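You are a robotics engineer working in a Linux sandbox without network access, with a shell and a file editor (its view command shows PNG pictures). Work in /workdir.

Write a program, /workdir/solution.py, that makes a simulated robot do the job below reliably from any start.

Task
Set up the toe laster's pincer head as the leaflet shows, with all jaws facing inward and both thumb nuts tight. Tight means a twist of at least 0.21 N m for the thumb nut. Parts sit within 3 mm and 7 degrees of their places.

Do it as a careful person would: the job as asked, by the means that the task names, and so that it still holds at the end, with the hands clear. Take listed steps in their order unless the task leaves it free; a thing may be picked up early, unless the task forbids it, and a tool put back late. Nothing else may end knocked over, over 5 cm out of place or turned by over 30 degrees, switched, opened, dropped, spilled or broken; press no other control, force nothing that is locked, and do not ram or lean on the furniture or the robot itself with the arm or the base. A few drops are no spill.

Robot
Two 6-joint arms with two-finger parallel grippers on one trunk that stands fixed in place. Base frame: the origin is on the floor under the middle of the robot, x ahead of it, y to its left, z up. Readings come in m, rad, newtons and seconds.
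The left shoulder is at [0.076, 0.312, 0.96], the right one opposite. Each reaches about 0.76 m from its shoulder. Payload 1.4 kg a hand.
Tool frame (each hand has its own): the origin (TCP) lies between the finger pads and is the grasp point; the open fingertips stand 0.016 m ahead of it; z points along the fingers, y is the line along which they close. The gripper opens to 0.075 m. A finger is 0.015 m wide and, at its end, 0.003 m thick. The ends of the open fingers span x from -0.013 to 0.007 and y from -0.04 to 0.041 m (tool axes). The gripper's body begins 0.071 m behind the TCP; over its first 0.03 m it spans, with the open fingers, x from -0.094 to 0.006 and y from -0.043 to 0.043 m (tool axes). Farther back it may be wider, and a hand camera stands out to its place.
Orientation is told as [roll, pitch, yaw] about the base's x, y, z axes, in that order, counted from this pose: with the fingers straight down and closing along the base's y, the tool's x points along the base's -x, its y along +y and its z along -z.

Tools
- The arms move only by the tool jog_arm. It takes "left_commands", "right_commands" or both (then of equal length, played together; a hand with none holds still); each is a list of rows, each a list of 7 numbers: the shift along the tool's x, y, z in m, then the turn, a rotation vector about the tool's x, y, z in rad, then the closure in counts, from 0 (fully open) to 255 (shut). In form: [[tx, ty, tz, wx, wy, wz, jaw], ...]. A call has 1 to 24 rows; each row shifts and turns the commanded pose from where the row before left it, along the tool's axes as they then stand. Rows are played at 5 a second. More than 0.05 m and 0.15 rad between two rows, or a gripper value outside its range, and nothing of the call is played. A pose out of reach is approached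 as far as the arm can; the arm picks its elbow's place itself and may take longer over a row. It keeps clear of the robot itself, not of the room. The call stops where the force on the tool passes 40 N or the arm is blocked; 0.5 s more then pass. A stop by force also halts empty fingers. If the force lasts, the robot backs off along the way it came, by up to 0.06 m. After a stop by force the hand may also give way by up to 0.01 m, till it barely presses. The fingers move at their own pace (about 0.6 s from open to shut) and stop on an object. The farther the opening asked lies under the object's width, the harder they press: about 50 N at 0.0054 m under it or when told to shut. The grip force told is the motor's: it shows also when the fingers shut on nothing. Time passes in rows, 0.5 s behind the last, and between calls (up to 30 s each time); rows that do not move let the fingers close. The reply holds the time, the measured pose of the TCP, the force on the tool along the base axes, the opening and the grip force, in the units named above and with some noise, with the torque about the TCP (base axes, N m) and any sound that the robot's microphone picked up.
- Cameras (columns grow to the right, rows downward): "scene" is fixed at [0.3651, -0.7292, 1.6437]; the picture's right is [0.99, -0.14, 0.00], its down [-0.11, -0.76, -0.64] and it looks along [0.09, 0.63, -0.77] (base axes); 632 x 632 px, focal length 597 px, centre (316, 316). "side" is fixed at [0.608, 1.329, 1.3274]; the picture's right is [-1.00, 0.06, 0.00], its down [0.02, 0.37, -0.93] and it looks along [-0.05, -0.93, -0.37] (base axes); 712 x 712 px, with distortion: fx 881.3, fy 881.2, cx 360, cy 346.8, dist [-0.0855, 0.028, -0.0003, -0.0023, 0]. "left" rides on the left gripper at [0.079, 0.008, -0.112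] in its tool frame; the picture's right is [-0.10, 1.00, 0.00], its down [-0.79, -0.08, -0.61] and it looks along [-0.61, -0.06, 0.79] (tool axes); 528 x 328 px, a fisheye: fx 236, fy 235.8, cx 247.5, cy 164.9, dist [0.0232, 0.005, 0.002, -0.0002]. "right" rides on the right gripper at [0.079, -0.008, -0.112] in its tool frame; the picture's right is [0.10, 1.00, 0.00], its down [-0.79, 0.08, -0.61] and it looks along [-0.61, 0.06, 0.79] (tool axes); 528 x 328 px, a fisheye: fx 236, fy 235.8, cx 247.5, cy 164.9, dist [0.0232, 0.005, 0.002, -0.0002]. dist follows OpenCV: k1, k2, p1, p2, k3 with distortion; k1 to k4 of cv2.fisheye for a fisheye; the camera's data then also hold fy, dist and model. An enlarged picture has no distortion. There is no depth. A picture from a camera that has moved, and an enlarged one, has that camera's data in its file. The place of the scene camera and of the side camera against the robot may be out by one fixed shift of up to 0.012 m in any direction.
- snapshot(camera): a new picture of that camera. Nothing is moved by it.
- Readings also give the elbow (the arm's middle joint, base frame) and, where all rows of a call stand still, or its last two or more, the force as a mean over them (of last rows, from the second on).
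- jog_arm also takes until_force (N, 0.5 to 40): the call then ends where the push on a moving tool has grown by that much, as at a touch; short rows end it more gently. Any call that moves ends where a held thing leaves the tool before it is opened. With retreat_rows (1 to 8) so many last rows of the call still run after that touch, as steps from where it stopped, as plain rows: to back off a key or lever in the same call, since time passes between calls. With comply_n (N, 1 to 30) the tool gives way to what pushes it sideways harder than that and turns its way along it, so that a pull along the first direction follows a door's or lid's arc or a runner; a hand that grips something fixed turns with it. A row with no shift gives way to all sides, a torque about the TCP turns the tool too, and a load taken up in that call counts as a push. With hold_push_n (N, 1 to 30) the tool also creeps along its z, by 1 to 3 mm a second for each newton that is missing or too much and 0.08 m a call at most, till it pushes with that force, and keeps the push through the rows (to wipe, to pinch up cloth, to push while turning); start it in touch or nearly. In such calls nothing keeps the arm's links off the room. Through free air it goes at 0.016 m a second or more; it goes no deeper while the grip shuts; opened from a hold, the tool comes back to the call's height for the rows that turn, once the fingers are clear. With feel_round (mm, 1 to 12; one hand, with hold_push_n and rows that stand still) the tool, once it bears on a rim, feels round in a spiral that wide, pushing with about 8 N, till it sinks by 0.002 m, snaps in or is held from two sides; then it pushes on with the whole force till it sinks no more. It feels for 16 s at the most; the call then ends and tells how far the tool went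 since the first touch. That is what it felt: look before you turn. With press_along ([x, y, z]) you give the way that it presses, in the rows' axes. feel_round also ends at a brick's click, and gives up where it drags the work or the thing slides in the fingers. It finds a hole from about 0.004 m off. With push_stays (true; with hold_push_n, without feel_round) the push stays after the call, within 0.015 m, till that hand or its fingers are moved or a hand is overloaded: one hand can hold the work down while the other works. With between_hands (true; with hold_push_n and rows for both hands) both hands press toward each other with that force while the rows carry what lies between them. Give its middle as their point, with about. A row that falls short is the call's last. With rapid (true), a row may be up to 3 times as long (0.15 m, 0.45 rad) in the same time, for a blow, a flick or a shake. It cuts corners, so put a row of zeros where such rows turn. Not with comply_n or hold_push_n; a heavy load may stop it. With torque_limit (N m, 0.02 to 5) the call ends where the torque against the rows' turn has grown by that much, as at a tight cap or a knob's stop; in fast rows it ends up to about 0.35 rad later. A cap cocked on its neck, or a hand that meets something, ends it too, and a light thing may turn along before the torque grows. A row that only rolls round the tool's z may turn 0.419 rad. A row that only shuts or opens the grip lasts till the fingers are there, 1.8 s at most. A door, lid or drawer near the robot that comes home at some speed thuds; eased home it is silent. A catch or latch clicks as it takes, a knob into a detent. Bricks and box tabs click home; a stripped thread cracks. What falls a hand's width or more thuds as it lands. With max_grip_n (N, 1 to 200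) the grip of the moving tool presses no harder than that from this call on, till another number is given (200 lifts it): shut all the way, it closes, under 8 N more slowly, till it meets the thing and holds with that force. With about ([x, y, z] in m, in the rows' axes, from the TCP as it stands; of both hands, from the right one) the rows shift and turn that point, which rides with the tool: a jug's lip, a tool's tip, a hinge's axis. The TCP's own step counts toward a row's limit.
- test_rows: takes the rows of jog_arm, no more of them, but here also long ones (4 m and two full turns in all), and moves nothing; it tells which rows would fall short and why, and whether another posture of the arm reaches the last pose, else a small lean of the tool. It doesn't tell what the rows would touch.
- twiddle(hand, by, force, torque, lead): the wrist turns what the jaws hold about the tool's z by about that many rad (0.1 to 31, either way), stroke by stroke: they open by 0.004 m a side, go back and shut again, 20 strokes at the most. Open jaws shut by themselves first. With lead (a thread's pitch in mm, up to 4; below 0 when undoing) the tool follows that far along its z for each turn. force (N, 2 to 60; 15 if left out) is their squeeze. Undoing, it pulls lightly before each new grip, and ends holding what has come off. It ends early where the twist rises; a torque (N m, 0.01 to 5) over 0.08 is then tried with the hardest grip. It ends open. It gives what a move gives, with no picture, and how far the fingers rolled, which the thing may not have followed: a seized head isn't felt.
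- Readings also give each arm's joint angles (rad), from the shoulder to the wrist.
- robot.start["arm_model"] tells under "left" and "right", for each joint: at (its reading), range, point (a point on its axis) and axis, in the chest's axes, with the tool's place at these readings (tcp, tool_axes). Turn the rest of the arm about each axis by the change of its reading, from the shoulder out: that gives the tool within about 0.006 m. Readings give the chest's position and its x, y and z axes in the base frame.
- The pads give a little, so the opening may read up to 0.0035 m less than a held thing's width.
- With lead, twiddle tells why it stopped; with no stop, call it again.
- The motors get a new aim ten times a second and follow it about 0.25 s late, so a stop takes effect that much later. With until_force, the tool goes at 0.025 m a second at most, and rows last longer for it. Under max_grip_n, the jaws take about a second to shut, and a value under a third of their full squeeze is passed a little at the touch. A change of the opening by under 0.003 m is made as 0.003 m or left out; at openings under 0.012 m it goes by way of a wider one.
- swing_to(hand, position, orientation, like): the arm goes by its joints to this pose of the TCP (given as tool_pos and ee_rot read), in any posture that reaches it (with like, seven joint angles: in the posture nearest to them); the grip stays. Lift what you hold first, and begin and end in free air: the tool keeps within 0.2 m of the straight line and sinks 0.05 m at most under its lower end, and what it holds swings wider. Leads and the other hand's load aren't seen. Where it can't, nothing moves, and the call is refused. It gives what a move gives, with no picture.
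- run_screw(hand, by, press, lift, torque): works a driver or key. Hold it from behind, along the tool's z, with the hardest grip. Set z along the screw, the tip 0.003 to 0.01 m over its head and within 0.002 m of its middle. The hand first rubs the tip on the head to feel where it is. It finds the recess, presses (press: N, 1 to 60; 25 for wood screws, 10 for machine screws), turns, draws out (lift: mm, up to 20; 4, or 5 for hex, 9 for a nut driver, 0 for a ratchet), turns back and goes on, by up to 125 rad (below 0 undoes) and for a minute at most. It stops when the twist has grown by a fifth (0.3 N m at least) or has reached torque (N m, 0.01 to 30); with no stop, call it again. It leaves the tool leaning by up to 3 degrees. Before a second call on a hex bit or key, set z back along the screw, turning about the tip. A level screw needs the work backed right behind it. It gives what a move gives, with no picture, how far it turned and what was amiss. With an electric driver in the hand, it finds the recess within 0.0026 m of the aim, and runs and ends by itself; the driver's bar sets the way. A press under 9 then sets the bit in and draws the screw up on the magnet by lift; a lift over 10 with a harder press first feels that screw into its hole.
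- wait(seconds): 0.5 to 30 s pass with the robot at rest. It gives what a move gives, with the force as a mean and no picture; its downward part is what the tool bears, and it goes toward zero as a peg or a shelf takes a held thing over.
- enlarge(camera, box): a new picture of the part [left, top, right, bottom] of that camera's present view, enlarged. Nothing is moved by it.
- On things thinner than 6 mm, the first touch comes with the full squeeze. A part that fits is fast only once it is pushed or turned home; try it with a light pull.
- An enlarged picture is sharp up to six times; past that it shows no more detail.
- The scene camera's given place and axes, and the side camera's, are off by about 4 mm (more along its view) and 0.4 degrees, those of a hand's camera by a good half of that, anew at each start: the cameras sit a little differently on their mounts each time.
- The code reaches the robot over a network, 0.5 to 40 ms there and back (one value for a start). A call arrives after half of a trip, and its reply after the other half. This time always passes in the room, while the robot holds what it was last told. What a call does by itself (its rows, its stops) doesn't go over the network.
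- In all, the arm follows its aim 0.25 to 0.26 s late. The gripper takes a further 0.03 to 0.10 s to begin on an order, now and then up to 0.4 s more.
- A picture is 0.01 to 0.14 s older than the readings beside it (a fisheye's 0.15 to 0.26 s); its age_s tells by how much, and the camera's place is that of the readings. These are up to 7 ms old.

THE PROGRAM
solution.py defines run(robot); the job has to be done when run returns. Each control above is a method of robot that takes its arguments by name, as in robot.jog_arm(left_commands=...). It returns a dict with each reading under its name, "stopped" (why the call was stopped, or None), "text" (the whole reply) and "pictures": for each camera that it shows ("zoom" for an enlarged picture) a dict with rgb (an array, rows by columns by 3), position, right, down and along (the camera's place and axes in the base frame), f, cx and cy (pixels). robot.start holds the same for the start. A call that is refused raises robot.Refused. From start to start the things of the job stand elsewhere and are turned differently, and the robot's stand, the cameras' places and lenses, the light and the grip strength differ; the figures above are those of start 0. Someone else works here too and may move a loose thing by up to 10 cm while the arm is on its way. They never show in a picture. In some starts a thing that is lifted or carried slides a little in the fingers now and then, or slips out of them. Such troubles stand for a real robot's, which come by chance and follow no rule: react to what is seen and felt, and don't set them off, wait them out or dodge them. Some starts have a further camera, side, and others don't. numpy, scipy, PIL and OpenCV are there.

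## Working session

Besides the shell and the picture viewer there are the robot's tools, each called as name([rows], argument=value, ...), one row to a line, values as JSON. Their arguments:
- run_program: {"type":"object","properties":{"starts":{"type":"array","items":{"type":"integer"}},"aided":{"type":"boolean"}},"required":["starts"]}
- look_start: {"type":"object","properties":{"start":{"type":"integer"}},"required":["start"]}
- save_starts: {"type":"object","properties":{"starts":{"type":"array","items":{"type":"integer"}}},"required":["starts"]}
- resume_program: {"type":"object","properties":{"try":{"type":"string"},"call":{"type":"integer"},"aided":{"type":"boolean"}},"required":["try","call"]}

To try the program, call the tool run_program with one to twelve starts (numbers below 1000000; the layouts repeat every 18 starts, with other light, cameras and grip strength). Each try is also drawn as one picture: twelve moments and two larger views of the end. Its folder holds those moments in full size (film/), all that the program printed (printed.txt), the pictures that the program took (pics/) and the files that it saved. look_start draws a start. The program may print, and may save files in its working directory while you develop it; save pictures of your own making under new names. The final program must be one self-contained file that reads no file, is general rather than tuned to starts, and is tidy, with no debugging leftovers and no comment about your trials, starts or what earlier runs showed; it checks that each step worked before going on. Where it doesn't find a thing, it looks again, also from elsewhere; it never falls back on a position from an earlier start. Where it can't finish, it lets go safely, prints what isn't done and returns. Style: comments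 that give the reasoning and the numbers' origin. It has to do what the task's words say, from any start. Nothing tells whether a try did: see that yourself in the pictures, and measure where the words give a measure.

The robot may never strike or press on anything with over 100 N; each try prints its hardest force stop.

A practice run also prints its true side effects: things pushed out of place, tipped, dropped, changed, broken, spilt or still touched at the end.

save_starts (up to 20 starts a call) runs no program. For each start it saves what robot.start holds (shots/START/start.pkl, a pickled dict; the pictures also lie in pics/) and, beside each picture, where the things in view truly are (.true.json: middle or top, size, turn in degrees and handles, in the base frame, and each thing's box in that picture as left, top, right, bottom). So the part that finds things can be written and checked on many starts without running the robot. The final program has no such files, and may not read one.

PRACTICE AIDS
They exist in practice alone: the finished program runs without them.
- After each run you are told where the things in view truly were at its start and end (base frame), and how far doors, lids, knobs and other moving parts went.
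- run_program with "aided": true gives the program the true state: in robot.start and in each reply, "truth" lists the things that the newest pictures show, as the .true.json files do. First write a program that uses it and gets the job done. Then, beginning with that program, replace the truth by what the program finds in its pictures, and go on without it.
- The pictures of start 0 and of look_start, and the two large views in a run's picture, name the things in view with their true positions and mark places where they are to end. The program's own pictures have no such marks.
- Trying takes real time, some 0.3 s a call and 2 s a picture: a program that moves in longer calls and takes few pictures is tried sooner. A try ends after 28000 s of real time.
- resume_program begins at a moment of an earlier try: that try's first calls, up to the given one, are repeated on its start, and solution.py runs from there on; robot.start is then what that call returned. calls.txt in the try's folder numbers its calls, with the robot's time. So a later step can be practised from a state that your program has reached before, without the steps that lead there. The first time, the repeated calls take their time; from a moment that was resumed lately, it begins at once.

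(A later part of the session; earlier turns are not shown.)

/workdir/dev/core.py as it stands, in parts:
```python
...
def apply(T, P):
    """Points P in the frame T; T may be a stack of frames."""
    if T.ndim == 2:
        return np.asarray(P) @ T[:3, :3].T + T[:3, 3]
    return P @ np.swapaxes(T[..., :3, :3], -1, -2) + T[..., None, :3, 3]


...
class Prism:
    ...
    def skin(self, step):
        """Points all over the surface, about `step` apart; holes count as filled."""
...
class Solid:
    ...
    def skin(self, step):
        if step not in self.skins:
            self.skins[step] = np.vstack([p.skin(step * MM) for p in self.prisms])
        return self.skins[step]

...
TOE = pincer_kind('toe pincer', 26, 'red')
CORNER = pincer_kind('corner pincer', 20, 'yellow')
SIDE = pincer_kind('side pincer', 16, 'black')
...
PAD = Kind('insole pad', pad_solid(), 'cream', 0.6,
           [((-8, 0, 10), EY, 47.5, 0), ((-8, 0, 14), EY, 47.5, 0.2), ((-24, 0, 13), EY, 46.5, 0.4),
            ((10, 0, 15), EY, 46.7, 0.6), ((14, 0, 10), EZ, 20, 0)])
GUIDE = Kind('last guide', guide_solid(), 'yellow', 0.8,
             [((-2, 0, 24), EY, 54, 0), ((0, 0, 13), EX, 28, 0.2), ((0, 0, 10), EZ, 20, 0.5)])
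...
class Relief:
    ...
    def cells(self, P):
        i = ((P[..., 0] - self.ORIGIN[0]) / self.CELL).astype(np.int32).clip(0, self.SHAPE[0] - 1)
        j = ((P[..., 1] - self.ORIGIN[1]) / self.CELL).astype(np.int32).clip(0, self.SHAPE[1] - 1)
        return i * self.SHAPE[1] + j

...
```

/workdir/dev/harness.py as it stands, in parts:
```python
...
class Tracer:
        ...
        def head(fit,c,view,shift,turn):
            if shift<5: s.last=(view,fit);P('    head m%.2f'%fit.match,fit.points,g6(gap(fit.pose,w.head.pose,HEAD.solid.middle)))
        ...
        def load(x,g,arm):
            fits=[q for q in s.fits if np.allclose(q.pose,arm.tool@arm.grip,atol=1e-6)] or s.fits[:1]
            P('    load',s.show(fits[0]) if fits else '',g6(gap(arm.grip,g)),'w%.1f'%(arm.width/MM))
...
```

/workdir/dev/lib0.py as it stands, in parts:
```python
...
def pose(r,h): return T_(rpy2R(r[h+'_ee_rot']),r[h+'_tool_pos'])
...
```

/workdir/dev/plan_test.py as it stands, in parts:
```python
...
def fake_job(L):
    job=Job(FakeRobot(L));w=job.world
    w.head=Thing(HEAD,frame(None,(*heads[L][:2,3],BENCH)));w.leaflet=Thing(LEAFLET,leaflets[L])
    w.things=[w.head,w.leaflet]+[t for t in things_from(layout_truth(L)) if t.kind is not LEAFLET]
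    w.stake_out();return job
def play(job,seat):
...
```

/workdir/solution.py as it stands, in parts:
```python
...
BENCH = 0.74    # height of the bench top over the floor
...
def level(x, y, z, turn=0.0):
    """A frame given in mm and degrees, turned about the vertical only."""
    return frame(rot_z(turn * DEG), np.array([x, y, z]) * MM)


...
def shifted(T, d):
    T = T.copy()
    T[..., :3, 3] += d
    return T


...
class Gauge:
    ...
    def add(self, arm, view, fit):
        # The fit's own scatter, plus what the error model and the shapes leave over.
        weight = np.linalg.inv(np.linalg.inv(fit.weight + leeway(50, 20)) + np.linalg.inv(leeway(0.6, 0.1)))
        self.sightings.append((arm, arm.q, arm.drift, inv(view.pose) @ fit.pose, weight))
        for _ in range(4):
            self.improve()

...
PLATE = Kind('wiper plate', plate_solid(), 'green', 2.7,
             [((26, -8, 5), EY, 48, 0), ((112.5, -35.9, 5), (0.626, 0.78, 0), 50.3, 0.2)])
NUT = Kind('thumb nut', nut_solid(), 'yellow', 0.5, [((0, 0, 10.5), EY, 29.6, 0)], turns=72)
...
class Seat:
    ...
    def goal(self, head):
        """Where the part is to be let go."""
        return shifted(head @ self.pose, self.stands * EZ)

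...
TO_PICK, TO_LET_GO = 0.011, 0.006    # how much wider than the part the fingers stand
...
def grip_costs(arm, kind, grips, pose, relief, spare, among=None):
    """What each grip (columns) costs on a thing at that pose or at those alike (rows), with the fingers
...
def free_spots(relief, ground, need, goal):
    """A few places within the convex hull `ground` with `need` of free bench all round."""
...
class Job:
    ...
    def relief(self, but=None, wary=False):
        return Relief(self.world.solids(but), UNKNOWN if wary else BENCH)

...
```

```bash
cd /workdir; sed -n 348,373p solution.py; sed -n 664,900p solution.py
```

```text
# ================================================================ the hand
# Tool frame; read off pictures of the gripper taken square-on against a millimetre grid.

# Sections through one finger: z, its -x edge, its +x edge, its thickness.
FINGER = [(16, -6.5, 6.5, 3), (0, -18, 6.5, 5.5), (-20, -34, 6.5, 10), (-37, -53, 6.5, 17), (-48, -71, 7, 21),
          (-57, -96, 7, 24), (-73, -96, 7, 24)]


def finger_solid(s):
    """The finger on the side s of y, as it lies when the hand is shut."""
    return Solid([Prism(span(a1, b1, 0, s * t1), z1, z0, taper=span(a0, b0, 0, s * t0), hide='bt' if z0 < 16 else 'b')
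                  for (z0, a0, b0, t0), (z1, a1, b1, t1) in zip(FINGER, FINGER[1:])], 0.6)


FINGERS = {s: finger_solid(s) for s in (1, -1)}
PALM = Solid([Prism(span(-96, 7, -42, 42), -93, -57), Prism(circle(59, (-44, 0), 12), -200, -93)])
HAND_CAMERA = Solid([Prism(span(72, 103, -20, 20), -139, -108), Prism(span(-15, 72, -13, 13), -131, -120)])
# The wrist motor stands out forward from the link that carries the roll joint.
WRIST = Solid([Prism(span(30, 100, -34, 34), -34, 45), Prism(span(-35, 35, -38, 38), 0, 105)])
FOREARM = Solid([Prism([(-45, -40), (45, -40), (280, 20), (280, 100), (20, 100)], -45, 45, pose=SIDEWAYS)])
UPPER_ARM = Solid([Prism(span(-50, 50, -55, 55), -45, 305)])
# Base frame: the plate that carries both arms, and their two feet. The robot keeps clear of itself by its
# readings, so the plate is taken 6 mm larger.
TRUNK = Solid([Prism(span(-83, 172, -430, 430), 790, 870)] + [Prism(circle(120, (60, y)), 860, 1000) for y in (300, -300)])


    """One arm. Callers speak of where the tool truly is; this class knows how far the readings are out.

    errors, six of each: the joints' offsets, their sag per N m, their gear play, the nudge of the camera
    on its mount, and that of the whole arm on the trunk. USUAL and SPREAD say what to expect of them."""

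    USUAL = np.r_[np.zeros(6), 0, 0.05, 0.15, 0.2, 0.2, 0, 0.13, 0.02, 0, 0.02, 0.04, 0.03, np.zeros(10), -0.6, 0] * DEG
    SPREAD = np.r_[np.full(6, 3 * DEG), np.array([1, 5, 10, 20, 40, 1, 4, 3, 1, 3, 4, 4]) / 100 * DEG,
                   np.full(3, 2.5 * MM), np.full(3, 0.3 * DEG), np.full(3, 15 * MM), np.array([0.5, 0.6, 0.01]) * DEG]

    def __init__(self, robot, side):
        self.robot, self.side = robot, side
        self.errors = self.USUAL.copy()
        self.drift = np.zeros(6)        # the way each joint last went, -1 to 1: the side its play lies on
        self.q = None
        self.note(robot.start)
        self.aim = self.q.copy()        # the joint angles of the commanded pose
        self.doubt = np.inf             # how many calls have added to the commanded pose since it was set
        self.jaw = 0
        self.load = self.grip = self.held_width = None      # the thing in the hand, its pose in the tool frame
        self.thrust = np.zeros(3)                           # the force that the empty fingertips are to exert
        self.trying, self.failures = None, []               # tool poses: the one now tried, and those that failed
        self.bench_colour, self.bench_samples = None, []
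        # How far friction leaves each joint behind its aim, going down and going up; learnt on the way.
        self.lag = np.array([[4, 17, 5, 8, 9, 7], [4, 11, 5, 8, 9, 7]]) * 0.001
        self.lens = robot.start['pictures'][side]
        self.mount = inv(tool_at(side, self.q)) @ told_pose(self.lens)

    # ---- where it is

    def note(self, reply):
        q = np.delete(np.array(reply[self.side + '_joint angles'], float), 2)    # the third reading is a dummy
        if self.q is not None:
            self.drift = np.clip(self.drift + (q - self.q) / 0.0025, -1, 1)
        self.q, self.reply = q, reply
        self.width = reply[self.side + '_gripper_width']
        return reply

    def bent(self, q, drift):
        """What has to be added to the readings q to get the true joint angles."""
        e = self.errors
        return e[:6] + e[6:12] * gravity_torques(self.side, q) - e[12:18] * drift

    @property
    def joints(self):
        return self.q + self.bent(self.q, self.drift)

    @property
    def base(self):
        return nudged(np.eye(4), self.errors[24:], shoulder(self.side))

    def links(self, joints):
        base = self.base
        return [base @ T for T in links(self.side, joints)]

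    def tool_at(self, joints):
        return self.base @ tool_at(self.side, joints)

    def joints_for(self, T):
        return joints_for(self.side, inv(self.base) @ T)

    @property
    def tool(self):
        return self.tool_at(self.joints)

    def camera_on_tool(self):
        return nudged(self.mount, self.errors[18:24])

    def slack(self, joints):
        """How far (rad) a posture is from the nearest joint stop or from a straight elbow; < 0 if beyond."""
        q = joints - self.errors[:6]
        room = np.minimum(np.minimum(q - LOW, HIGH - q).min(-1), np.minimum(q, joints)[..., 2] - 0.42)
        return np.nan_to_num(room, nan=-1)

    def solve(self, T, slack=0.03):
        joints = self.joints_for(T)
        return joints if np.all(self.slack(joints) > slack) else None

    # ---- looking

    def look(self, point, radius):
        """An enlarged picture of what lies within `radius` of the point, or None if that is out of view."""
        camera, lens = self.tool @ self.camera_on_tool(), self.lens
        c = apply(inv(camera), point)
        if c[2] < 0.3 * norm(c):
            return None
        off_axis = np.arccos(c[2] / norm(c))
        u, v = [lens['cx'], lens['cy']] + lens['f'] * off_axis * (1 + lens['dist'][0] * off_axis ** 2) * unit(c[:2])
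        box = box_around(u, v, lens['f'] * np.arctan(radius / norm(c)), lens)
        if box is None:
            return None
        view = View(self.robot.enlarge(camera=self.side, box=box)['pictures']['zoom'], camera)
        view.camera = self
        return view

    def whole(self):
        return self.look(apply(self.tool @ self.mount, 0.3 * EZ), 0.45)

    def hand(self, T):
        """The hand as (solid, pose) pairs."""
        return [(FINGERS[s], shifted(T, s * self.width / 2 * T[:3, 1])) for s in (1, -1)] + [(PALM, T)]

    def body(self, joints):
        frames, T = self.links(joints), self.tool_at(joints)
        return self.hand(T) + [(HAND_CAMERA, T), (WRIST, frames[4]), (FOREARM, frames[2]), (UPPER_ARM, frames[1])]

    def still_holds(self):
        return self.width > 0.5 * self.held_width

    # ---- moving

    def send(self, rows, **options):
        """False if the call was stopped. A row that the robot shortens, to keep clear of itself, stops
        nothing, but leaves the commanded pose short as well."""
        for k in range(0, len(rows), 24):
            reply = self.note(self.robot.jog_arm(**{self.side + '_commands': rows[k:k + 24]}, **options))
            self.doubt += 1
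            if reply['stopped'] or 'out of reach' in reply['text']:
                self.aim, self.doubt = self.q.copy(), np.inf
                return False
        return True

    def play(self, aims, rest=1, **options):
        """Commands these joint angles one a row, and then `rest` rows for the arm to come to rest."""
        rows, T = [], tool_at(self.side, self.aim)
        for aim in np.clip(aims, LOW + 0.003, HIGH - 0.003):
            whole = gap(tool_at(self.side, aim), T)
            # A row may be 0.05 m and 0.15 rad long.
            n = int(max(norm(whole[:3]) / 0.045, norm(whole[3:]) / 0.135)) + 1
            for following in tool_at(self.side, np.linspace(self.aim, aim, n + 1)[1:]):
                rows.append([*map(float, gap(inv(T) @ following, np.eye(4))), self.jaw])
                T = following
            self.aim = aim
        return self.send(rows + [[0] * 6 + [self.jaw]] * rest, **options)

    def set_aim(self, aim):
        """Commands joint angles close to the present ones outright. Rows only add to the commanded pose,
        which strays by some tenths of a mm with each call and is changed by a stop; a swing sets it anew.
        Near a joint's stop the robot might pick another posture for a swing, so there it has to be a row."""
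        T = tool_at(self.side, aim)
        turn = Rotation.from_matrix(T[:3, :3] @ DOWN).as_euler('xyz')
        try:
            if min((aim - LOW).min(), (HIGH - aim).min()) > 0.02:
                stopped = self.note(self.robot.swing_to(hand=self.side, position=T[:3, 3].tolist(), orientation=turn.tolist(),
                                                        like=np.insert(aim, 2, 0).tolist()))['stopped']
                self.aim, self.doubt = (self.q.copy(), np.inf) if stopped else (aim, 0)
                return not stopped
        except self.robot.Refused:
            pass
        return self.play([aim], rest=0)

    def follow(self, path, pace=0.03, rest=1, **options):
        """Goes through these true postures at up to `pace` m a row, easing in and out. Each joint's aim
        runs ahead by its lag, so that friction does not bend the path."""
        if self.doubt > 5:
            self.set_aim(self.aim)
        path = np.vstack([self.joints, path])
        path = np.vstack([path[:1]] + [np.linspace(a, b, 6)[1:] for a, b in zip(path, path[1:])])
        tips = tool_at(self.side, path)[:, :3, 3]
        rows = np.r_[0, np.cumsum(np.maximum(norm(np.diff(tips, axis=0)) / pace, norm(np.diff(path, axis=0)) / (4.5 * pace)))]
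        n = int(rows[-1] + min(rows[-1], 2)) + 1
        speed = np.minimum(np.minimum(np.arange(n) + 1, n - np.arange(n)), 3)
        at = np.r_[0, np.cumsum(speed)] / speed.sum() * rows[-1]
        path = np.stack([np.interp(at, rows, column) for column in path.T], -1)
        aims, lead, drift = [], self.lead(), self.drift
        for before, joints in zip(path, path[1:]):
            step = joints - before
            lead, drift = np.clip(lead + 8 * step, -self.lag[0], self.lag[1]), np.clip(drift + step / 0.0015, -1, 1)
            aims.append(joints - self.bent(joints - self.errors[:6], drift) + self.brace(joints) + lead)
        start = self.q
        done = self.play(aims, rest, **options)
        way = np.sign(path[-1] - path[max(-4, -len(path))])
        self.learn_lag(way * (way * (self.q - start) > 0.02) * done)
        return done

    def brace(self, joints):
        """How far the motors have to aim ahead to bear a load or to push; they know only the arm's own weight."""
        kind = self.load and self.load.kind
        point, force = (apply(self.grip, kind.centre), kind.weight * EZ) if kind else (TIP, self.thrust)
        return force @ jacobian(self.side, joints, point)[:3] / STIFFNESS

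    def bear(self, thrust):
        """Stays where it is, but leaves its load's weight to what is below, and exerts this force instead."""
        unbraced = self.aim - self.brace(self.joints)
        self.load, self.thrust = None, thrust
        return self.set_aim(unbraced + self.brace(self.joints))

    def lead(self):
        """How far friction has the motors' aims ahead of the joints. The robot meets a pose only to some 0.6 mm, anew
        for each command; the straighter the elbow, the more that is in angle. An elbow that is farther
        from its aim than friction explains is mostly that, and not to be made up for."""
        lead, scatter = self.aim - self.q - self.brace(self.joints), 0.6 * MM / (0.13 * np.sin(max(self.q[2] - 0.24, 0.1)))
        beyond = lead[2] - np.clip(lead[2], -self.lag[0, 2], self.lag[1, 2])
        return lead - STRETCH * beyond * scatter ** 2 / (scatter ** 2 + 0.004 ** 2)

    def learn_lag(self, way):
        lead = self.lead()
        for j in np.flatnonzero(way):
            behind = way[j] * lead[j]
            if -0.01 < behind < 0.03:
                k = int(way[j] > 0)
                self.lag[k, j] = max(0.001, 0.75 * self.lag[k, j] + 0.25 * behind)

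    def line(self, goal, pace=0.012, **options):
        """Goes straight to the pose; False if that is out of reach or the arm was stopped."""
        T = self.tool
        whole = gap(goal, T)
        n = int(max(norm(whole[:3]) / 0.008, norm(whole[3:]) / 0.05)) + 1
        path = self.solve(np.array([nudged(T, whole * (k + 1) / n) for k in range(n)]), -0.01)
        return path is not None and self.follow(path, pace, **options)

    def inch(self, miss, point, care=(1, 1, 1)):
        """One small step to take out the miss (a nudge at that point of the tool). Each joint that has to
        break loose lands some 2 mrad off, so only those that do more good than that are moved.
        care: the weight of a mm along x, y and z; a degree counts as a mm and a half."""
        W = np.r_[np.divide(care, MM), np.full(3, 1.5 / DEG)]
        J, miss = W[:, None] * jacobian(self.side, self.joints, point), W * miss
        best = (np.inf, None)
        for choice in range(1, 64):
            free = (choice >> np.arange(6)) % 2 == 1
            step = np.zeros(6)
            step[free] = np.linalg.solve(J[:, free].T @ J[:, free] + np.eye(free.sum()) / 0.05 ** 2, J[:, free].T @ miss)
            cost = norm(J @ step - miss) ** 2 + (J[:, free] ** 2).sum() * 0.0015 ** 2
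            if cost < best[0]:
                best = (cost, step)
        step, way = best[1], np.sign(best[1])
        lead, lag = self.lead(), np.where(way > 0, self.lag[1], self.lag[0])
        play = self.errors[12:18] * (way - self.drift) * (way != 0)
        lead = np.where(way != 0, way * np.maximum(0.8 * lag, way * lead), np.clip(lead, -0.3 * self.lag[0], 0.3 * self.lag[1]))
        return self.set_aim(self.q + step + play + lead + self.brace(self.joints))

    def settle(self, goal, point=(0, 0, 0), within=0.7, care=(1, 1, 0.4), tries=8):
        """Inches on till that point of the tool is within so many mm of where the goal has it."""
        for _ in range(tries):
            miss = gap(goal, self.tool, point)
            if norm(miss[:3] * care) < within * MM and norm(miss[3:]) < max(within, 0.7) * DEG:
                return True
            if not self.inch(miss, point, care):
```

```bash
cd /workdir/runs/050_start328; sed -n 745,826p calls.txt | awk '{printf "%s %s %s | ", $1,$2,$4}'; echo; for n in 754 782 793 795 806 814; do python3 -c "
import json,numpy as np
j=json.load(open('pics/${n}_zoom.json')); print($n,{k:(np.round(v,3).tolist() if not isinstance(v,str) else v) for k,v in j.items()})"; done
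```

```text
745 1157.1 jog_arm | 746 1159.0 jog_arm | 747 1161.8 jog_arm | 748 1164.2 jog_arm | 749 1164.2 enlarge | 750 1165.8 jog_arm | 751 1168.0 jog_arm | 752 1168.7 swing_to | 753 1169.4 swing_to | 754 1170.2 swing_to | 755 1171.5 jog_arm | 756 1173.2 jog_arm | 757 1173.2 enlarge | 758 1176.7 jog_arm | 759 1177.7 wait | 760 1178.5 swing_to | 761 1183.8 jog_arm | 762 1184.6 jog_arm | 763 1184.6 enlarge | 764 1184.7 enlarge | 765 1189.2 jog_arm | 766 1189.3 enlarge | 767 1189.3 enlarge | 768 1220.2 jog_arm | 769 1225.0 jog_arm | 770 1225.0 enlarge | 771 1227.0 jog_arm | 772 1227.8 swing_to | 773 1228.5 swing_to | 774 1229.2 swing_to | 775 1230.0 swing_to | 776 1230.7 swing_to | 777 1234.3 jog_arm | 778 1235.0 swing_to | 779 1236.1 jog_arm | 780 1238.1 jog_arm | 781 1241.1 jog_arm | 782 1241.1 enlarge | 783 1241.1 enlarge | 784 1272.2 jog_arm | 785 1277.6 jog_arm | 786 1278.3 jog_arm | 787 1278.3 enlarge | 788 1279.1 swing_to | 789 1281.1 jog_arm | 790 1281.8 swing_to | 791 1282.5 swing_to | 792 1283.3 swing_to | 793 1284.0 swing_to | 794 1284.8 swing_to | 795 1287.9 jog_arm | 796 1288.6 swing_to | 797 1289.8 jog_arm | 798 1291.7 jog_arm | 799 1297.3 jog_arm | 800 1298.6 jog_arm | 801 1298.6 enlarge | 802 1298.7 enlarge | 803 1329.8 jog_arm | 804 1334.6 jog_arm | 805 1334.6 enlarge | 806 1335.4 swing_to | 807 1337.3 jog_arm | 808 1338.1 swing_to | 809 1338.8 swing_to | 810 1339.5 swing_to | 811 1340.3 swing_to | 812 1341.0 swing_to | 813 1341.8 swing_to | 814 1342.5 swing_to | 815 1345.4 jog_arm | 816 1346.2 swing_to | 817 1347.3 jog_arm | 818 1349.2 jog_arm | 819 1352.5 jog_arm | 820 1352.6 enlarge | 821 1352.6 enlarge | 822 1385.0 jog_arm | 823 1387.2 jog_arm | 824 1387.2 enlarge | 825 1389.3 jog_arm | 826 1390.0 swing_to | 
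754 {'position': [0.573, -0.096, 0.919], 'right': [0.999, -0.017, -0.042], 'down': [0.005, -0.88, 0.475], 'along': [-0.045, -0.474, -0.879], 'f': 1234.1, 'cx': 246.8, 'cy': 542.9, 'age_s': 0.221}
782 {'position': [0.469, -0.195, 0.899], 'right': [0.031, 0.941, 0.338], 'down': [0.672, -0.27, 0.69], 'along': [0.74, 0.206, -0.64], 'f': 1324.5, 'cx': 278.9, 'cy': 555.3, 'age_s': 0.23}
793 {'position': [0.474, -0.18, 0.88], 'right': [0.037, 0.939, 0.341], 'down': [0.676, -0.275, 0.684], 'along': [0.736, 0.206, -0.645], 'f': 1267.1, 'cx': 277.9, 'cy': 379.9, 'age_s': 0.231}
795 {'position': [0.394, -0.475, 0.894], 'right': [-0.935, 0.339, 0.102], 'down': [0.298, 0.6, 0.743], 'along': [0.191, 0.725, -0.662], 'f': 1267.1, 'cx': 280.9, 'cy': 339.8, 'age_s': 0.225}
806 {'position': [0.357, -0.53, 0.798], 'right': [-0.927, 0.371, 0.051], 'down': [0.063, 0.019, 0.998], 'along': [0.369, 0.929, -0.041], 'f': 1281.8, 'cx': 275.7, 'cy': 538.0, 'age_s': 0.227}
814 {'position': [0.367, -0.495, 0.794], 'right': [-0.908, 0.416, 0.049], 'down': [0.053, -0.003, 0.999], 'along': [0.415, 0.91, -0.02], 'f': 1213.0, 'cx': 277.7, 'cy': 364.3, 'age_s': 0.205}
```

```bash
cd /workdir/dev; export OMP_NUM_THREADS=1 OPENBLAS_NUM_THREADS=1; cat > flip_test.py <<'E'
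from plan_test import *
print([np.round(T[2,:],3).tolist() for T in NUT.rests], len(NUT.grips.poses))
job=fake_job(4);w=job.world
for seat in w.seats[:-1]:
    t=[t for t in w.things if t.kind is seat.kind and not t.seat and (t.kind is not PLATE or t.pose[2,2]*seat.pose[2,2]>0)][0]
    t.pose=w.head.pose@seat.pose;t.seat=seat;seat.thing=t
nut=[t for t in w.things if t.kind is NUT and not t.seat][0]
rel=job.relief(nut)
def pitches(pose,spare):
    for arm in job.arms:
        c=grip_costs(arm,NUT,NUT.grips,pose,rel,spare).min(0)
        g=np.flatnonzero(np.isfinite(c))
        ang=np.degrees(np.arctan2(NUT.grips.poses[g,0,2],-NUT.grips.poses[g,2,2])).round()
        d={}
        for a,cc in zip(ang,c[g]): d[int(a)]=round(min(d.get(int(a),99),float(cc)),1)
        print('  ',arm.side,dict(sorted(d.items())))
for T in NUT.rests:
    if abs(T[2,2])<0.5 and abs(T[2,1])>0.2: print('skip',T[2,:3].round(2)); continue
    for turn in (0,90,180,270) if abs(T[2,2])<0.99 else (0,):
        P=shifted(level(0,0,0,turn)@T,np.array([0.38,-0.40,BENCH]))
        print('rest',T[2,:3].round(2),turn); pitches(P,TO_PICK)
print('seat');pitches(w.seats[-1].goal(w.head.pose),TO_LET_GO)
E
python3 flip_test.py; sed -n 1344,1440p ../solution.py
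```

```text
[[0.0, 0.0, 1.0, 0.0], [-0.0, -0.0, -1.0, 0.016], [-0.707, -0.707, 0.0, 0.015], [0.112, -0.994, 0.0, 0.015], [-0.994, 0.112, 0.0, 0.015], [0.847, -0.532, 0.0, 0.015], [-0.532, 0.847, 0.0, 0.015], [0.944, 0.33, 0.0, 0.015], [0.33, 0.944, 0.0, 0.015]] 180
rest [0. 0. 1.] 0
   left {}
   right {-30: 1.0, -20: 0.8, -10: 0.3, 0: 0.3, 10: 0.7, 20: 0.8, 30: 1.0, 40: 1.2, 50: 1.4}
rest [-0. -0. -1.] 0
   left {}
   right {-180: 0.7, -170: 0.7, -160: 1.0, -150: 1.2, -140: 1.4, -130: 1.7, 150: 1.2, 160: 1.0, 170: 0.9}
skip [-0.71 -0.71  0.  ]
skip [ 0.11 -0.99  0.  ]
rest [-0.99  0.11  0.  ] 0
   left {}
   right {70: 0.5, 80: 0.3, 90: 0.3, 100: 0.3, 110: 0.4, 120: 0.5, 130: 2.7}
rest [-0.99  0.11  0.  ] 90
   left {}
   right {-130: 1.4, -120: 0.5, -110: 0.4, -100: 0.3, -90: 0.3, -80: 0.3, 80: 0.7, 90: 0.3, 100: 0.3, 110: 0.6, 120: 1.5}
rest [-0.99  0.11  0.  ] 180
   left {}
   right {-110: 0.5, -100: 0.3, -90: 0.3, -80: 0.3, -70: 0.4, -60: 0.5, -50: 4.5}
rest [-0.99  0.11  0.  ] 270
   left {}
   right {-100: 0.7, -90: 0.3, -80: 0.3, -70: 0.7, -60: 1.6, 50: 1.4, 60: 0.5, 70: 0.4, 80: 0.3, 90: 0.3, 100: 0.3}
skip [ 0.85 -0.53  0.  ]
skip [-0.53  0.85  0.  ]
skip [0.94 0.33 0.  ]
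skip [0.33 0.94 0.  ]
seat
   left {40: 0.9, 50: 0.7, 60: 1.3, 70: 3.4}
   right {-70: 1.7, -60: 1.1, -50: 0.7, -40: 0.5, -30: 0.3, -20: 0.1, -10: 0.0, 0: 0.0, 10: 0.0, 20: 0.1, 30: 0.3, 40: 0.5, 50: 0.7, 60: 1.1, 70: 1.5}
# The tool's attitudes, up to 55 degrees from straight down and some 20 degrees apart.
ATTITUDES = np.array([frame(rot(tilt * DEG * rot_z(2 * np.pi * k / n) @ EX) @ rot_z(roll * DEG) @ DOWN)
                      for tilt, n in ((0, 1), (20, 8), (35, 12), (45, 16), (55, 16))
                      for k in range(n) for roll in range(0, 360, 30)])
PUSH_STEP, PUSH_GAP = 0.025, 0.012      # pushes are planned in such steps, and begin this far from the thing
SHUT_TIPS = apply(ATTITUDES, np.vstack([FINGER_POINTS, FINGER_POINTS * [1, -1, 1]])[np.tile(FINGER_POINTS[:, 2] > -0.04, 2)])


def slant(T):
    return 0.3 * (np.arccos(-T[:, 2, 2]) / (45 * DEG)) ** 2


def at_side(contact, way, tall):
    """The tool poses from which the shut fingers can push that way at a thing's foot, and their costs."""
    lowest = SHUT_TIPS[..., 2].min(1, keepdims=True)
    middles = apply(ATTITUDES, [TIP])[:, 0] * [1, 1, 0]
    # Fingers that lean over the thing meet its upper edge; past 45 degrees they would only press it down.
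    ahead = [np.where(SHUT_TIPS[..., 2] - lowest < height, SHUT_TIPS @ way, -9).max(1)
             for height in (4 * MM, min(tall - 3 * MM, 0.02))]
    lean = (ahead[1] - ahead[0]) / min(tall, 0.023)
    T = shifted(ATTITUDES, contact - middles - np.outer(ahead[1] - middles @ way + PUSH_GAP, way) - lowest * EZ)[lean < 0.8]
    costs = (slant(ATTITUDES) + 2 * ramp(lean, 0.2, 0.8))[lean < 0.8]
    # Just over the bench or, where the thing is tall enough, just over the head's base plate.
    heights = [height for height in (3 * MM, 15 * MM) if height < tall - 4 * MM]
    return np.vstack([shifted(T, h * EZ) for h in heights]), np.concatenate([costs + 40 * h for h in heights])


def on_top(contact):
    """Tool poses in which the corner of one fingertip is 3 mm over that point, their costs, and the
    openings. They are drawn at random, since it may be a narrow gap that the hand has to reach through."""
    T = np.tile(np.eye(4), (20000, 1, 1))
    T[:, :3, :3] = Rotation.from_quat(RANDOM.normal(size=(len(T), 4))).as_matrix()
    T = T[T[:, 2, 2] < -0.5]
    openings, sides = RANDOM.choice(np.linspace(0, OPEN, 6), len(T)), RANDOM.choice([1, -1], len(T))
    corners = TIP + np.outer(sides * (openings / 2 + 1.5 * MM), EY) - np.outer((T[:, 2, 0] / 0.2).clip(-1, 1) * 6.5 * MM, EX)
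    return shifted(T, contact + 3 * MM * EZ - apply(T, corners[:, None])[:, 0]), slant(T), openings


def slides(thing, relief):
    """For all ways to push the thing or to drag it: the direction, the poses that it passes step by step,
    whether it is a drag, and the tool poses to begin from with their costs and the fingers' openings."""
    skin = apply(thing.pose, thing.kind.solid.skin(3))
    centre, floor, tall = skin.mean(0), skin[:, 2].min(), np.ptp(skin[:, 2])
    low, spread = skin[skin[:, 2] < floor + 0.02] - centre, np.mean(norm((skin - centre)[:, :2]) ** 2)
    touching = (relief.over(skin) < -2 * MM).sum()

    def course(lever, way):
        """Sliding on the bench, it turns as a free body of its shape would."""
        T, poses = np.eye(4), []
        for k in range(40):
            r, v = T[:3, :3] @ lever, way * PUSH_STEP / 5
            v = (spread * v + r * (r @ v)) / (spread + r @ r)
            T = nudged(T, np.r_[v, np.cross(r, v) / spread], apply(T, centre))
            if abs(heading(T)) > 50 * DEG or (relief.over(apply(T, skin)) < -2 * MM).sum() > touching + 2:
                break
            poses += [T @ thing.pose] * (k % 5 == 4)
        return poses

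    for way in [rot_z(a * DEG) @ EX for a in range(0, 360, 15)]:
        # A plate is too heavy to follow a fingertip on its top, and the rest would topple; so would a
        # nut, which stands on its collar, if the fingertip were not behind its middle.
        poses = course(np.zeros(3), way) if thing.kind in (NUT, PAD) and abs(thing.pose[2, 2]) > 0.99 else []
        if poses:
            yield way, poses, True, *on_top(np.r_[centre[:2], floor + tall] - 7 * MM * way)
        side = np.cross(EZ, way)
        for offset in np.arange(-3, 4) * 0.024:
            first = [(low @ way)[abs(low @ side - offset - d) < 3 * MM].min(initial=9) for d in (-5 * MM, 0, 5 * MM)]
            lever = first[1] * way + offset * side
            # On a face that is over 30 degrees askew the fingertip would slip off.
            poses = course(lever, way) if max(first) < 1 and abs(first[2] - first[0]) < 6 * MM else []
            if poses:
                yield way, poses, False, *at_side(np.r_[(centre + lever)[:2], floor], way, tall), 0


class Push:
    """The fingers set out from the tool pose `start` to take the thing by `stroke` to `end`: they drag it
    by its top, or push at its side."""

    def __init__(self, cost, arm, thing, drags, opening, start, stroke, end):
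        self.cost, self.arm, self.thing, self.drags, self.opening = cost, arm, thing, drags, opening
        self.start, self.stroke, self.end = start, stroke, end


def plan_push(arms, thing, relief, with_it, limit):
    """The first stretch of the push that makes the thing easiest to pick, if that costs under the limit."""
    best = None
    for way, poses, drags, T, dislikes, openings in slides(thing, relief):
        whole = (min(len(poses), 2) * PUSH_STEP + PUSH_GAP * (not drags)) * way
        openings, options = np.broadcast_to(openings, len(T)), []
        for arm in arms:
            joints = arm.joints_for(np.array([T, shifted(T, whole), backed(T, APPROACH), shifted(T, whole / 2)]))
            slack = arm.slack(joints).min(0)
            costs = 1 + dislikes + ramp(slack, 0.35, 0.05) ** 2
            for failed in arm.failures:
                costs += 1.5 * (norm(T[:, :3, 3] - failed[:3, 3]) < 0.03) * ramp((T * failed)[:, :3, :3].sum((1, 2)), 2.4, 3)
            k = np.flatnonzero(slack > 0.06)
            k = k[costs[k].argsort()[:400]]
```

```bash
cd /workdir/dev; export OMP_NUM_THREADS=1 OPENBLAS_NUM_THREADS=1; cat > rest_test.py <<'E'
from plan_test import *
def state(L,kind,rng):
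    job=fake_job(L);w=job.world
    idx=[i for i,s in enumerate(w.seats) if s.kind is kind]; k=idx[rng.integers(len(idx))]
    for seat in w.seats[:k]:
        t=[t for t in w.things if t.kind is seat.kind and not t.seat and (t.kind is not PLATE or t.pose[2,2]*seat.pose[2,2]>0)][0]
        t.pose=w.head.pose@seat.pose;t.seat=seat;seat.thing=t
    seat=w.seats[k]
    ts=[t for t in w.things if t.kind is kind and not t.seat]
    t=[t for t in ts if kind is not PLATE or t.pose[2,2]*seat.pose[2,2]>0][0]
    w.things=[x for x in w.things if x is t or x not in ts]
    job.foresee=lambda seat:None
    return job,seat,t
def drop(job,t,rest,rng):
    w=job.world;rel=job.relief(t)
    while 1:
        xy=w.head.pose[:2,3]+rng.uniform([-0.2,-0.35],[0.15,0.35])
        T=level(0,0,0,rng.uniform(0,360))@rest
        T=shifted(T,np.r_[xy-apply(T,t.kind.solid.middle)[:2],BENCH])
        P=apply(T,t.kind.solid.skin(3))
        if xy[0]>0.21 and (rel.heights.ravel()[rel.cells(P)]<BENCH+0.001).all(): t.pose=T;return xy
kinds={k.name.split()[0]:k for k in (TOE,CORNER,SIDE,PAD,GUIDE,PLATE,NUT)}
if __name__=='__main__':
  seed=int(sys.argv[1])
  for spec in sys.argv[2:]:
    name,*r=spec.split(':');kind=kinds[name]
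    for n in (map(int,r) if r else range(1,len(kind.rests))):
        rng=np.random.default_rng([seed,n,len(name)]);seed+=1
        L=int(rng.integers(18));t0=time.time()
        job,seat,t=state(L,kind,rng);xy=drop(job,t,kind.rests[n],rng)
        print(name,n,kind.rests[n][2,:3].round(1),'L',L,xy.round(2),play(job,seat),f'{time.time()-t0:.0f}s',flush=True)
E
python3 -c "
from rest_test import *
for k,v in kinds.items(): print(k,[T[2,:3].round(1).tolist() for T in v.rests])"
(timeout 560 python3 rest_test.py 1 thumb:1:1:1:1:2 insole > /tmp/r1.txt 2>&1 &); timeout 560 python3 rest_test.py 1 last wiper corner > /tmp/r2.txt 2>&1; cat /tmp/r1.txt /tmp/r2.txt
```

```text
toe [[0.0, 0.0, 1.0], [1.0, -0.0, 0.0], [-1.0, 0.0, 0.1], [-0.0, -1.0, 0.1], [0.0, 1.0, 0.1]]
corner [[0.0, 0.0, 1.0], [-0.0, -1.0, 0.0], [-0.0, 1.0, 0.0], [1.0, -0.0, 0.0], [-1.0, 0.0, 0.1]]
side [[0.0, 0.0, 1.0], [-0.0, -1.0, -0.0], [-0.0, 1.0, -0.0], [1.0, -0.0, 0.0], [-1.0, 0.0, 0.1]]
insole [[0.0, 0.0, 1.0], [0.0, -0.0, -1.0], [-0.1, 1.0, 0.0], [-0.1, -1.0, 0.0], [1.0, 0.0, 0.0]]
last [[0.0, 0.0, 1.0], [1.0, 0.0, 0.0], [-1.0, -0.0, 0.0], [0.0, -0.0, -1.0], [-0.0, -1.0, 0.0], [0.0, 1.0, 0.0]]
wiper [[0.0, 0.0, 1.0], [-0.0, -0.0, -1.0], [-0.6, -0.8, 0.0], [0.4, 0.9, 0.0], [1.0, -0.0, 0.0]]
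thumb [[0.0, 0.0, 1.0], [-0.0, -0.0, -1.0], [-0.7, -0.7, 0.0], [0.1, -1.0, 0.0], [-1.0, 0.1, 0.0], [0.8, -0.5, 0.0], [-0.5, 0.8, 0.0], [0.9, 0.3, 0.0], [0.3, 0.9, 0.0]]
last 1 [1. 0. 0.] L 16 [0.48 0.27] L9.1/0>R5.6/40>R0.0/0 8s
last 2 [-1. -0.  0.] L 6 [0.55 0.2 ] L9.6/10>L5.8/40>L1.1/30 6s
last 3 [ 0. -0. -1.] L 5 [0.35 0.25] L10.8/0>L7.4/40>L2.7/50 7s
last 4 [-0. -1.  0.] L 5 [0.41 0.3 ] L10.4/20>R4.0/60 1s
last 5 [0. 1. 0.] L 6 [ 0.3  -0.01] L3.0/60 0s
wiper 1 [-0. -0. -1.] L 10 [0.49 0.17] R14.2/30>R7.9/30>R2.4/10 1s
wiper 2 [-0.6 -0.8  0. ] L 12 [ 0.43 -0.33] none 3s
wiper 3 [0.4 0.9 0. ] L 17 [ 0.48 -0.46] none 1s
wiper 4 [ 1. -0.  0.] L 13 [0.46 0.21] L2.2p50@-135/20>L12.3/50>L7.8/50>L1.8/0 4s
corner 1 [-0. -1.  0.] L 13 [ 0.22 -0.37] R14.3/12>R9.0/53>L1.7/0 2s
corner 2 [-0.  1.  0.] L 17 [0.6  0.04] R3.1p50@150/45>L19.4/22>L18.0/45>L5.2/0>R2.2/10 9s
corner 3 [ 1. -0.  0.] L 10 [ 0.62 -0.32] R15.0/40>L9.0/50>R3.8/29 6s
corner 4 [-1.   0.   0.1] L 10 [0.45 0.17] L11.9/2>L8.4/50>R3.8/29 7s
```

```bash
cd /workdir/dev; export OMP_NUM_THREADS=1 OPENBLAS_NUM_THREADS=1; timeout 500 python3 rest_test.py 20 toe side insole:1:1:1 last:3:3:1:2 wiper:1:1:1 corner > /tmp/r2.txt 2>&1; cat /tmp/r1.txt /tmp/r2.txt
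```

```text
toe 1 [ 1. -0.  0.] L 4 [ 0.51 -0.36] R2.5p25@-45/20>R8.4/10>R4.8/60>R0.0/0 7s
toe 2 [-1.   0.   0.1] L 12 [ 0.24 -0.12] R10.8/12>R6.7/60>L1.4/40 6s
toe 3 [-0.  -1.   0.1] L 17 [ 0.3  -0.53] R8.1/62>R0.2/10 1s
toe 4 [0.  1.  0.1] L 10 [0.46 0.23] L10.6/4>R6.2/62 2s
side 1 [-0. -1. -0.] L 13 [ 0.39 -0.25] R13.1/0>R7.9/62>R0.2/0 9s
side 2 [-0.  1. -0.] L 15 [ 0.41 -0.28] R12.7/10>R7.4/62>R0.0/0 8s
side 3 [ 1. -0.  0.] L 8 [ 0.58 -0.06] L4.0p50@-30/45>R9.6/30>R5.1/40>R0.3/0 10s
side 4 [-1.   0.   0.1] L 9 [ 0.32 -0.28] R12.1/38>R4.6/50>R0.0/0 7s
insole 1 [ 0. -0. -1.] L 8 [0.43 0.15] L1.4d45_50@45/0>L1.4d75_50@165/0>L1.4d15_50@-60/0>L1.4d30_50@120/0>L1.4d30_50@-165/1>L1.4d30_50@105/0>L1.4d15_50@0/0>L1.4d15_50@-135/0>L1.4d15_50@15/0>L1.4d30_50@-45/1>L1.4d15_50@-165/0>L1.4d75_50@180/0>L1.4d45_50@30/0>L1.4d45_50@90/0>L1.4d45_50@180/1>L1.4d0_50@-105/0> 347s
insole 1 [ 0. -0. -1.] L 15 [0.45 0.27] L16.4/0>L12.9/40>L7.2/50>L1.8/10 18s
insole 1 [ 0. -0. -1.] L 14 [ 0.42 -0.4 ] R16.3/40>R10.1/10>L6.9/50>R1.8/10 21s
last 3 [ 0. -0. -1.] L 3 [0.34 0.24] L11.4/10>L8.0/40>L3.4/60 6s
last 3 [ 0. -0. -1.] L 6 [ 0.62 -0.31] R18.2/20>L10.9/0>L7.5/40>L2.9/50 11s
last 1 [1. 0. 0.] L 13 [ 0.36 -0.32] R13.3/20>L9.1/0>L5.6/40>L0.0/0 10s
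last 2 [-1. -0.  0.] L 14 [ 0.49 -0.44] R5.7/40>R0.0/0 1s
wiper 1 [-0. -0. -1.] L 13 [0.44 0.26] L14.5/50>L7.8/50>L1.8/0 2s
wiper 1 [-0. -0. -1.] L 1 [0.46 0.31] L7.1/0>L2.6/20 1s
wiper 1 [-0. -0. -1.] L 15 [ 0.46 -0.34] R15.0/40>R8.9/40>R2.6/20 2s
corner 1 [-0. -1.  0.] L 4 [0.42 0.15] L14.3/53>R4.0/29 1s
corner 2 [-0.  1.  0.] L 8 [ 0.39 -0.31] R17.0/2>R8.6/53>R1.4/0 2s
corner 3 [ 1. -0.  0.] L 17 [0.48 0.13] L12.5/0>L8.7/60>R3.8/29 6s
corner 4 [-1.   0.   0.1] L 17 [ 0.49 -0.41] R9.8/40>R3.3/0 1s
```

```bash
cd /workdir/dev; pkill -f rest_test; export OMP_NUM_THREADS=1 OPENBLAS_NUM_THREADS=1; grep -n -A12 'def pad_solid' ../solution.py; grep -n 'rests' ../solution.py; cat > pad_test.py <<'E'
from rest_test import *
rng=np.random.default_rng([28,1,6]);L=int(rng.integers(18))
job,seat,t=state(L,PAD,rng);xy=drop(job,t,PAD.rests[1],rng);print(L,xy)
w=job.world;rel=job.relief(t);goal=seat.goal(w.head.pose)
G=PAD.grips
def show(pose,spare):
    out=[]
    for arm in job.arms:
        c=grip_costs(arm,PAD,G,pose,rel,spare).min(0)
        g=np.flatnonzero(np.isfinite(c)&(G.widths>0.04))
        ang=np.degrees(np.arctan2(G.poses[g,0,2],-G.poses[g,2,2])).round()
        s=np.sign(G.poses[g,1,1])
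        d={}
        for a,ss,cc in zip(ang,s,c[g]): d.setdefault(int(ss),set()).add(int(a)%360)
        out.append(arm.side[0]+str({k:(min(v),max(v)) for k,v in d.items()}))
    return ' '.join(out)
print('now',show(t.pose,TO_PICK)); print('seat',show(goal,TO_LET_GO))
spots=free_spots(rel,w.ground,PAD.solid.radius,goal);print(np.round(spots,2),PAD.centre,PAD.solid.radius)
for spot in spots[:2]:
  for n in (1,4):
    for turn in range(0,360,45):
        T=level(0,0,0,turn)@PAD.rests[n];T=shifted(T,np.r_[spot-apply(T,PAD.solid.middle)[:2],BENCH])
        print(n,turn,show(T,TO_PICK))
P=apply(PAD.rests[4],PAD.solid.corners);low=P[P[:,2]<0.0005];print((low*1000).round(1),apply(PAD.rests[4],PAD.centre)*1000)
E
python3 pad_test.py
```

```text
310:def pad_solid():
311-    """Origin at the mouth of its square socket, the round tip toward x."""
312-    outline = np.vstack([arc(40, 24, -np.pi / 2, np.pi / 2, 17), [(-32, 23), (-32, -23)]])
313-    return Solid([Prism(outline, 0, 14, holes=[box_ring(12.6, 12.6)], hide='t'), Prism(outline, 14, 20, hide='b')])
314-
315-
316-def guide_solid():
317-    """Origin at the mouth of its square socket; the hollow opens toward x."""
318-    ring, half = box_ring(28, 54, corner=3), np.arccos(3.45 / 24.2)
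319-    top = np.vstack([[(14, 25.5), (11, 27)], ring[6:18], [(11, -27), (14, -25.5)],
320-                     arc(24.2, 24.2, np.pi + half, np.pi - half, 17, (17.45, 0))])
321-    return Solid([Prism(ring, 0, 19, holes=[box_ring(12.6, 12.6)], hide='t'), Prism(ring, 19, 20, hide='bt'),
322-                  Prism(top, 20, 38, hide='b'), Prism(span(13.9, 14, -22, 22), 19, 20, hide='bs')])
998:        self.rests = resting_poses(solid) if pinches else [np.eye(4)]
1009:    def turned(self, rests, step):
1011:        return [level(0, 0, 0, turn) @ T for T in rests
1338:    rests = thing.kind.rests if lying else [max(thing.kind.rests, key=lambda T: T[2, :3] @ goal[2, :3])]
1341:            for spot in spots for T in thing.kind.turned(rests, 45 if lying else 20)]
1553:ON_BENCH = leeway([20, 20, 0.7], [0.3, 0.3, 20])    # a thing that rests on the bench can only slide and turn
1762:        that line till it rests on what is there."""
1776:        flat = max(T[2, :3] @ fit.pose[2, :3] for T in fit.kind.rests) > np.cos(7 * DEG) and abs(P[:, 2].min() - BENCH) < 4 * MM
1784:        trials = [(lambda kind: kind.turned(kind.rests[:1], 6 if kind.solid.radius > 0.07 else 15), bench, ON_BENCH, 5),
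1785:                  (lambda kind: kind.turned(kind.rests[1:], 6 if kind.solid.radius > 0.07 else 15), bench, ON_BENCH, 5)]
1787:            trials += [(lambda kind: kind.turned(kind.rests, 15), relief, loose, 6),
8 [0.425 0.15 ]
now l{1: (150, 200), -1: (140, 200)} r{}
seat l{1: (20, 70)} r{1: (0, 350)}
[[ 0.46  0.15]
 [ 0.24 -0.01]
 [ 0.38  0.19]
 [ 0.52  0.15]
 [ 0.42 -0.33]] [0.    0.    0.012] 0.043874821936960615
1 0 l{-1: (140, 190)} r{-1: (140, 140)}
1 45 l{1: (170, 190), -1: (140, 200)} r{-1: (140, 150)}
1 90 l{1: (180, 220), -1: (170, 210)} r{}
1 135 l{1: (180, 230)} r{}
1 180 l{1: (180, 220)} r{1: (220, 220)}
1 225 l{1: (160, 220), -1: (180, 200)} r{1: (210, 220)}
1 270 l{1: (150, 200), -1: (140, 200)} r{}
1 315 l{-1: (130, 190)} r{}
4 0 l{1: (260, 320)} r{1: (310, 320)}
4 45 l{1: (250, 320), -1: (260, 290)} r{1: (300, 320)}
4 90 l{1: (220, 280), -1: (220, 290)} r{}
4 135 l{-1: (210, 280)} r{}
4 180 l{-1: (220, 280)} r{-1: (220, 230)}
4 225 l{1: (250, 280), -1: (220, 290)} r{-1: (220, 240)}
4 270 l{1: (250, 320), -1: (260, 310)} r{}
4 315 l{1: (260, 330)} r{}
1 0 l{-1: (190, 200)} r{-1: (190, 200)}
1 45 l{-1: (190, 200)} r{-1: (190, 200)}
1 90 l{1: (160, 220)} r{-1: (140, 200)}
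1 135 l{1: (170, 170)} r{1: (170, 170), -1: (150, 160)}
1 180 l{1: (170, 170)} r{1: (170, 170)}
1 225 l{1: (160, 170), -1: (140, 160)} r{1: (160, 170)}
1 270 l{-1: (140, 200)} r{1: (160, 220)}
1 315 l{-1: (190, 200)} r{-1: (190, 200)}
4 0 l{1: (240, 280)} r{1: (240, 280)}
4 45 l{1: (230, 280), -1: (220, 240)} r{1: (250, 280)}
4 90 l{-1: (220, 290)} r{1: (250, 320)}
4 135 l{-1: (260, 290)} r{1: (290, 310), -1: (260, 300)}
4 180 l{-1: (260, 290)} r{-1: (260, 290)}
4 225 l{1: (290, 320), -1: (260, 310)} r{-1: (260, 290)}
4 270 l{1: (250, 320)} r{-1: (220, 290)}
4 315 l{1: (250, 280)} r{1: (240, 280), -1: (230, 240)}
[[ 11.5  23.    0. ]
 [ 11.5 -23.    0. ]
 [ -2.5  23.    0. ]
 [ -2.5 -23.    0. ]
 [ -2.5  23.    0. ]
 [ -2.5 -23.    0. ]
 [ -8.5  23.    0. ]
 [ -8.5 -23.    0. ]] [ 0.     0.    32.136]
```

```bash
cd /workdir/runs/050_start331; python3 - <<'E'
L=[l.split() for l in open('calls.txt')]
out=[];prev=None
for l in L:
    n=int(l[0]);t=float(l[1]);c=l[3]
    if n<560: continue
    s={'jog_arm':'j','enlarge':'e','snapshot':'s','swing_to':'W','twiddle':'T','wait':'w','test_rows':'t'}.get(c,c)
    if n%50==0: out.append(f'\n[{n}]')
    out.append(s)
print(''.join(out))
import glob,re,cv2,numpy as np,json
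fs=sorted(glob.glob('pics/*.png'),key=lambda f:int(re.findall(r'(\d+)_',f)[0]))
sel=fs[-48:]
tiles=[]
for f in sel:
    im=cv2.imread(f); im=cv2.resize(im,(160,160),interpolation=cv2.INTER_AREA)
    cv2.putText(im,f[5:-9],(2,14),0,0.5,(255,255,255),1); tiles.append(im)
while len(tiles)%8: tiles.append(np.zeros((160,160,3),np.uint8))
cv2.imwrite('/workdir/view/m.jpg',np.vstack([np.hstack(tiles[i:i+8]) for i in range(0,len(tiles),8)]))
E
```

```text
WeeWWWWWWeejjWWWWWWeejejjeWjjejjjjeWjWWW
[600]WjjejjeejWeeWWWWWWeejjWjjejjjejjWjjjjjWWjjjjjjWjjj
[650]jjjWWjjjjjjjWjjjjjjWjjjjjjWjjjjjWjjjjjjWWjjjjjjjWj
[700]jjjjjWjjjjjWWWjjjjjjjWjjWjjjjjjjjjjjWjejjjejWWWWWW
[750]WWjjjeeejjjeWjWWWWWWWWjjejeejeeWWWWWWWWeejjWjjejjj
[800]ejWjjjjjjjWjjjjjWjjjjjjjWjjjjjjWjjjjjjWjjjjjjWjjjj
[850]jjWjjjjjjWjjjjjWjjjjjjjWjjjjjjWjjjjjWWjjjjWjjjjjjj
[900]jjjjjWjejj
```

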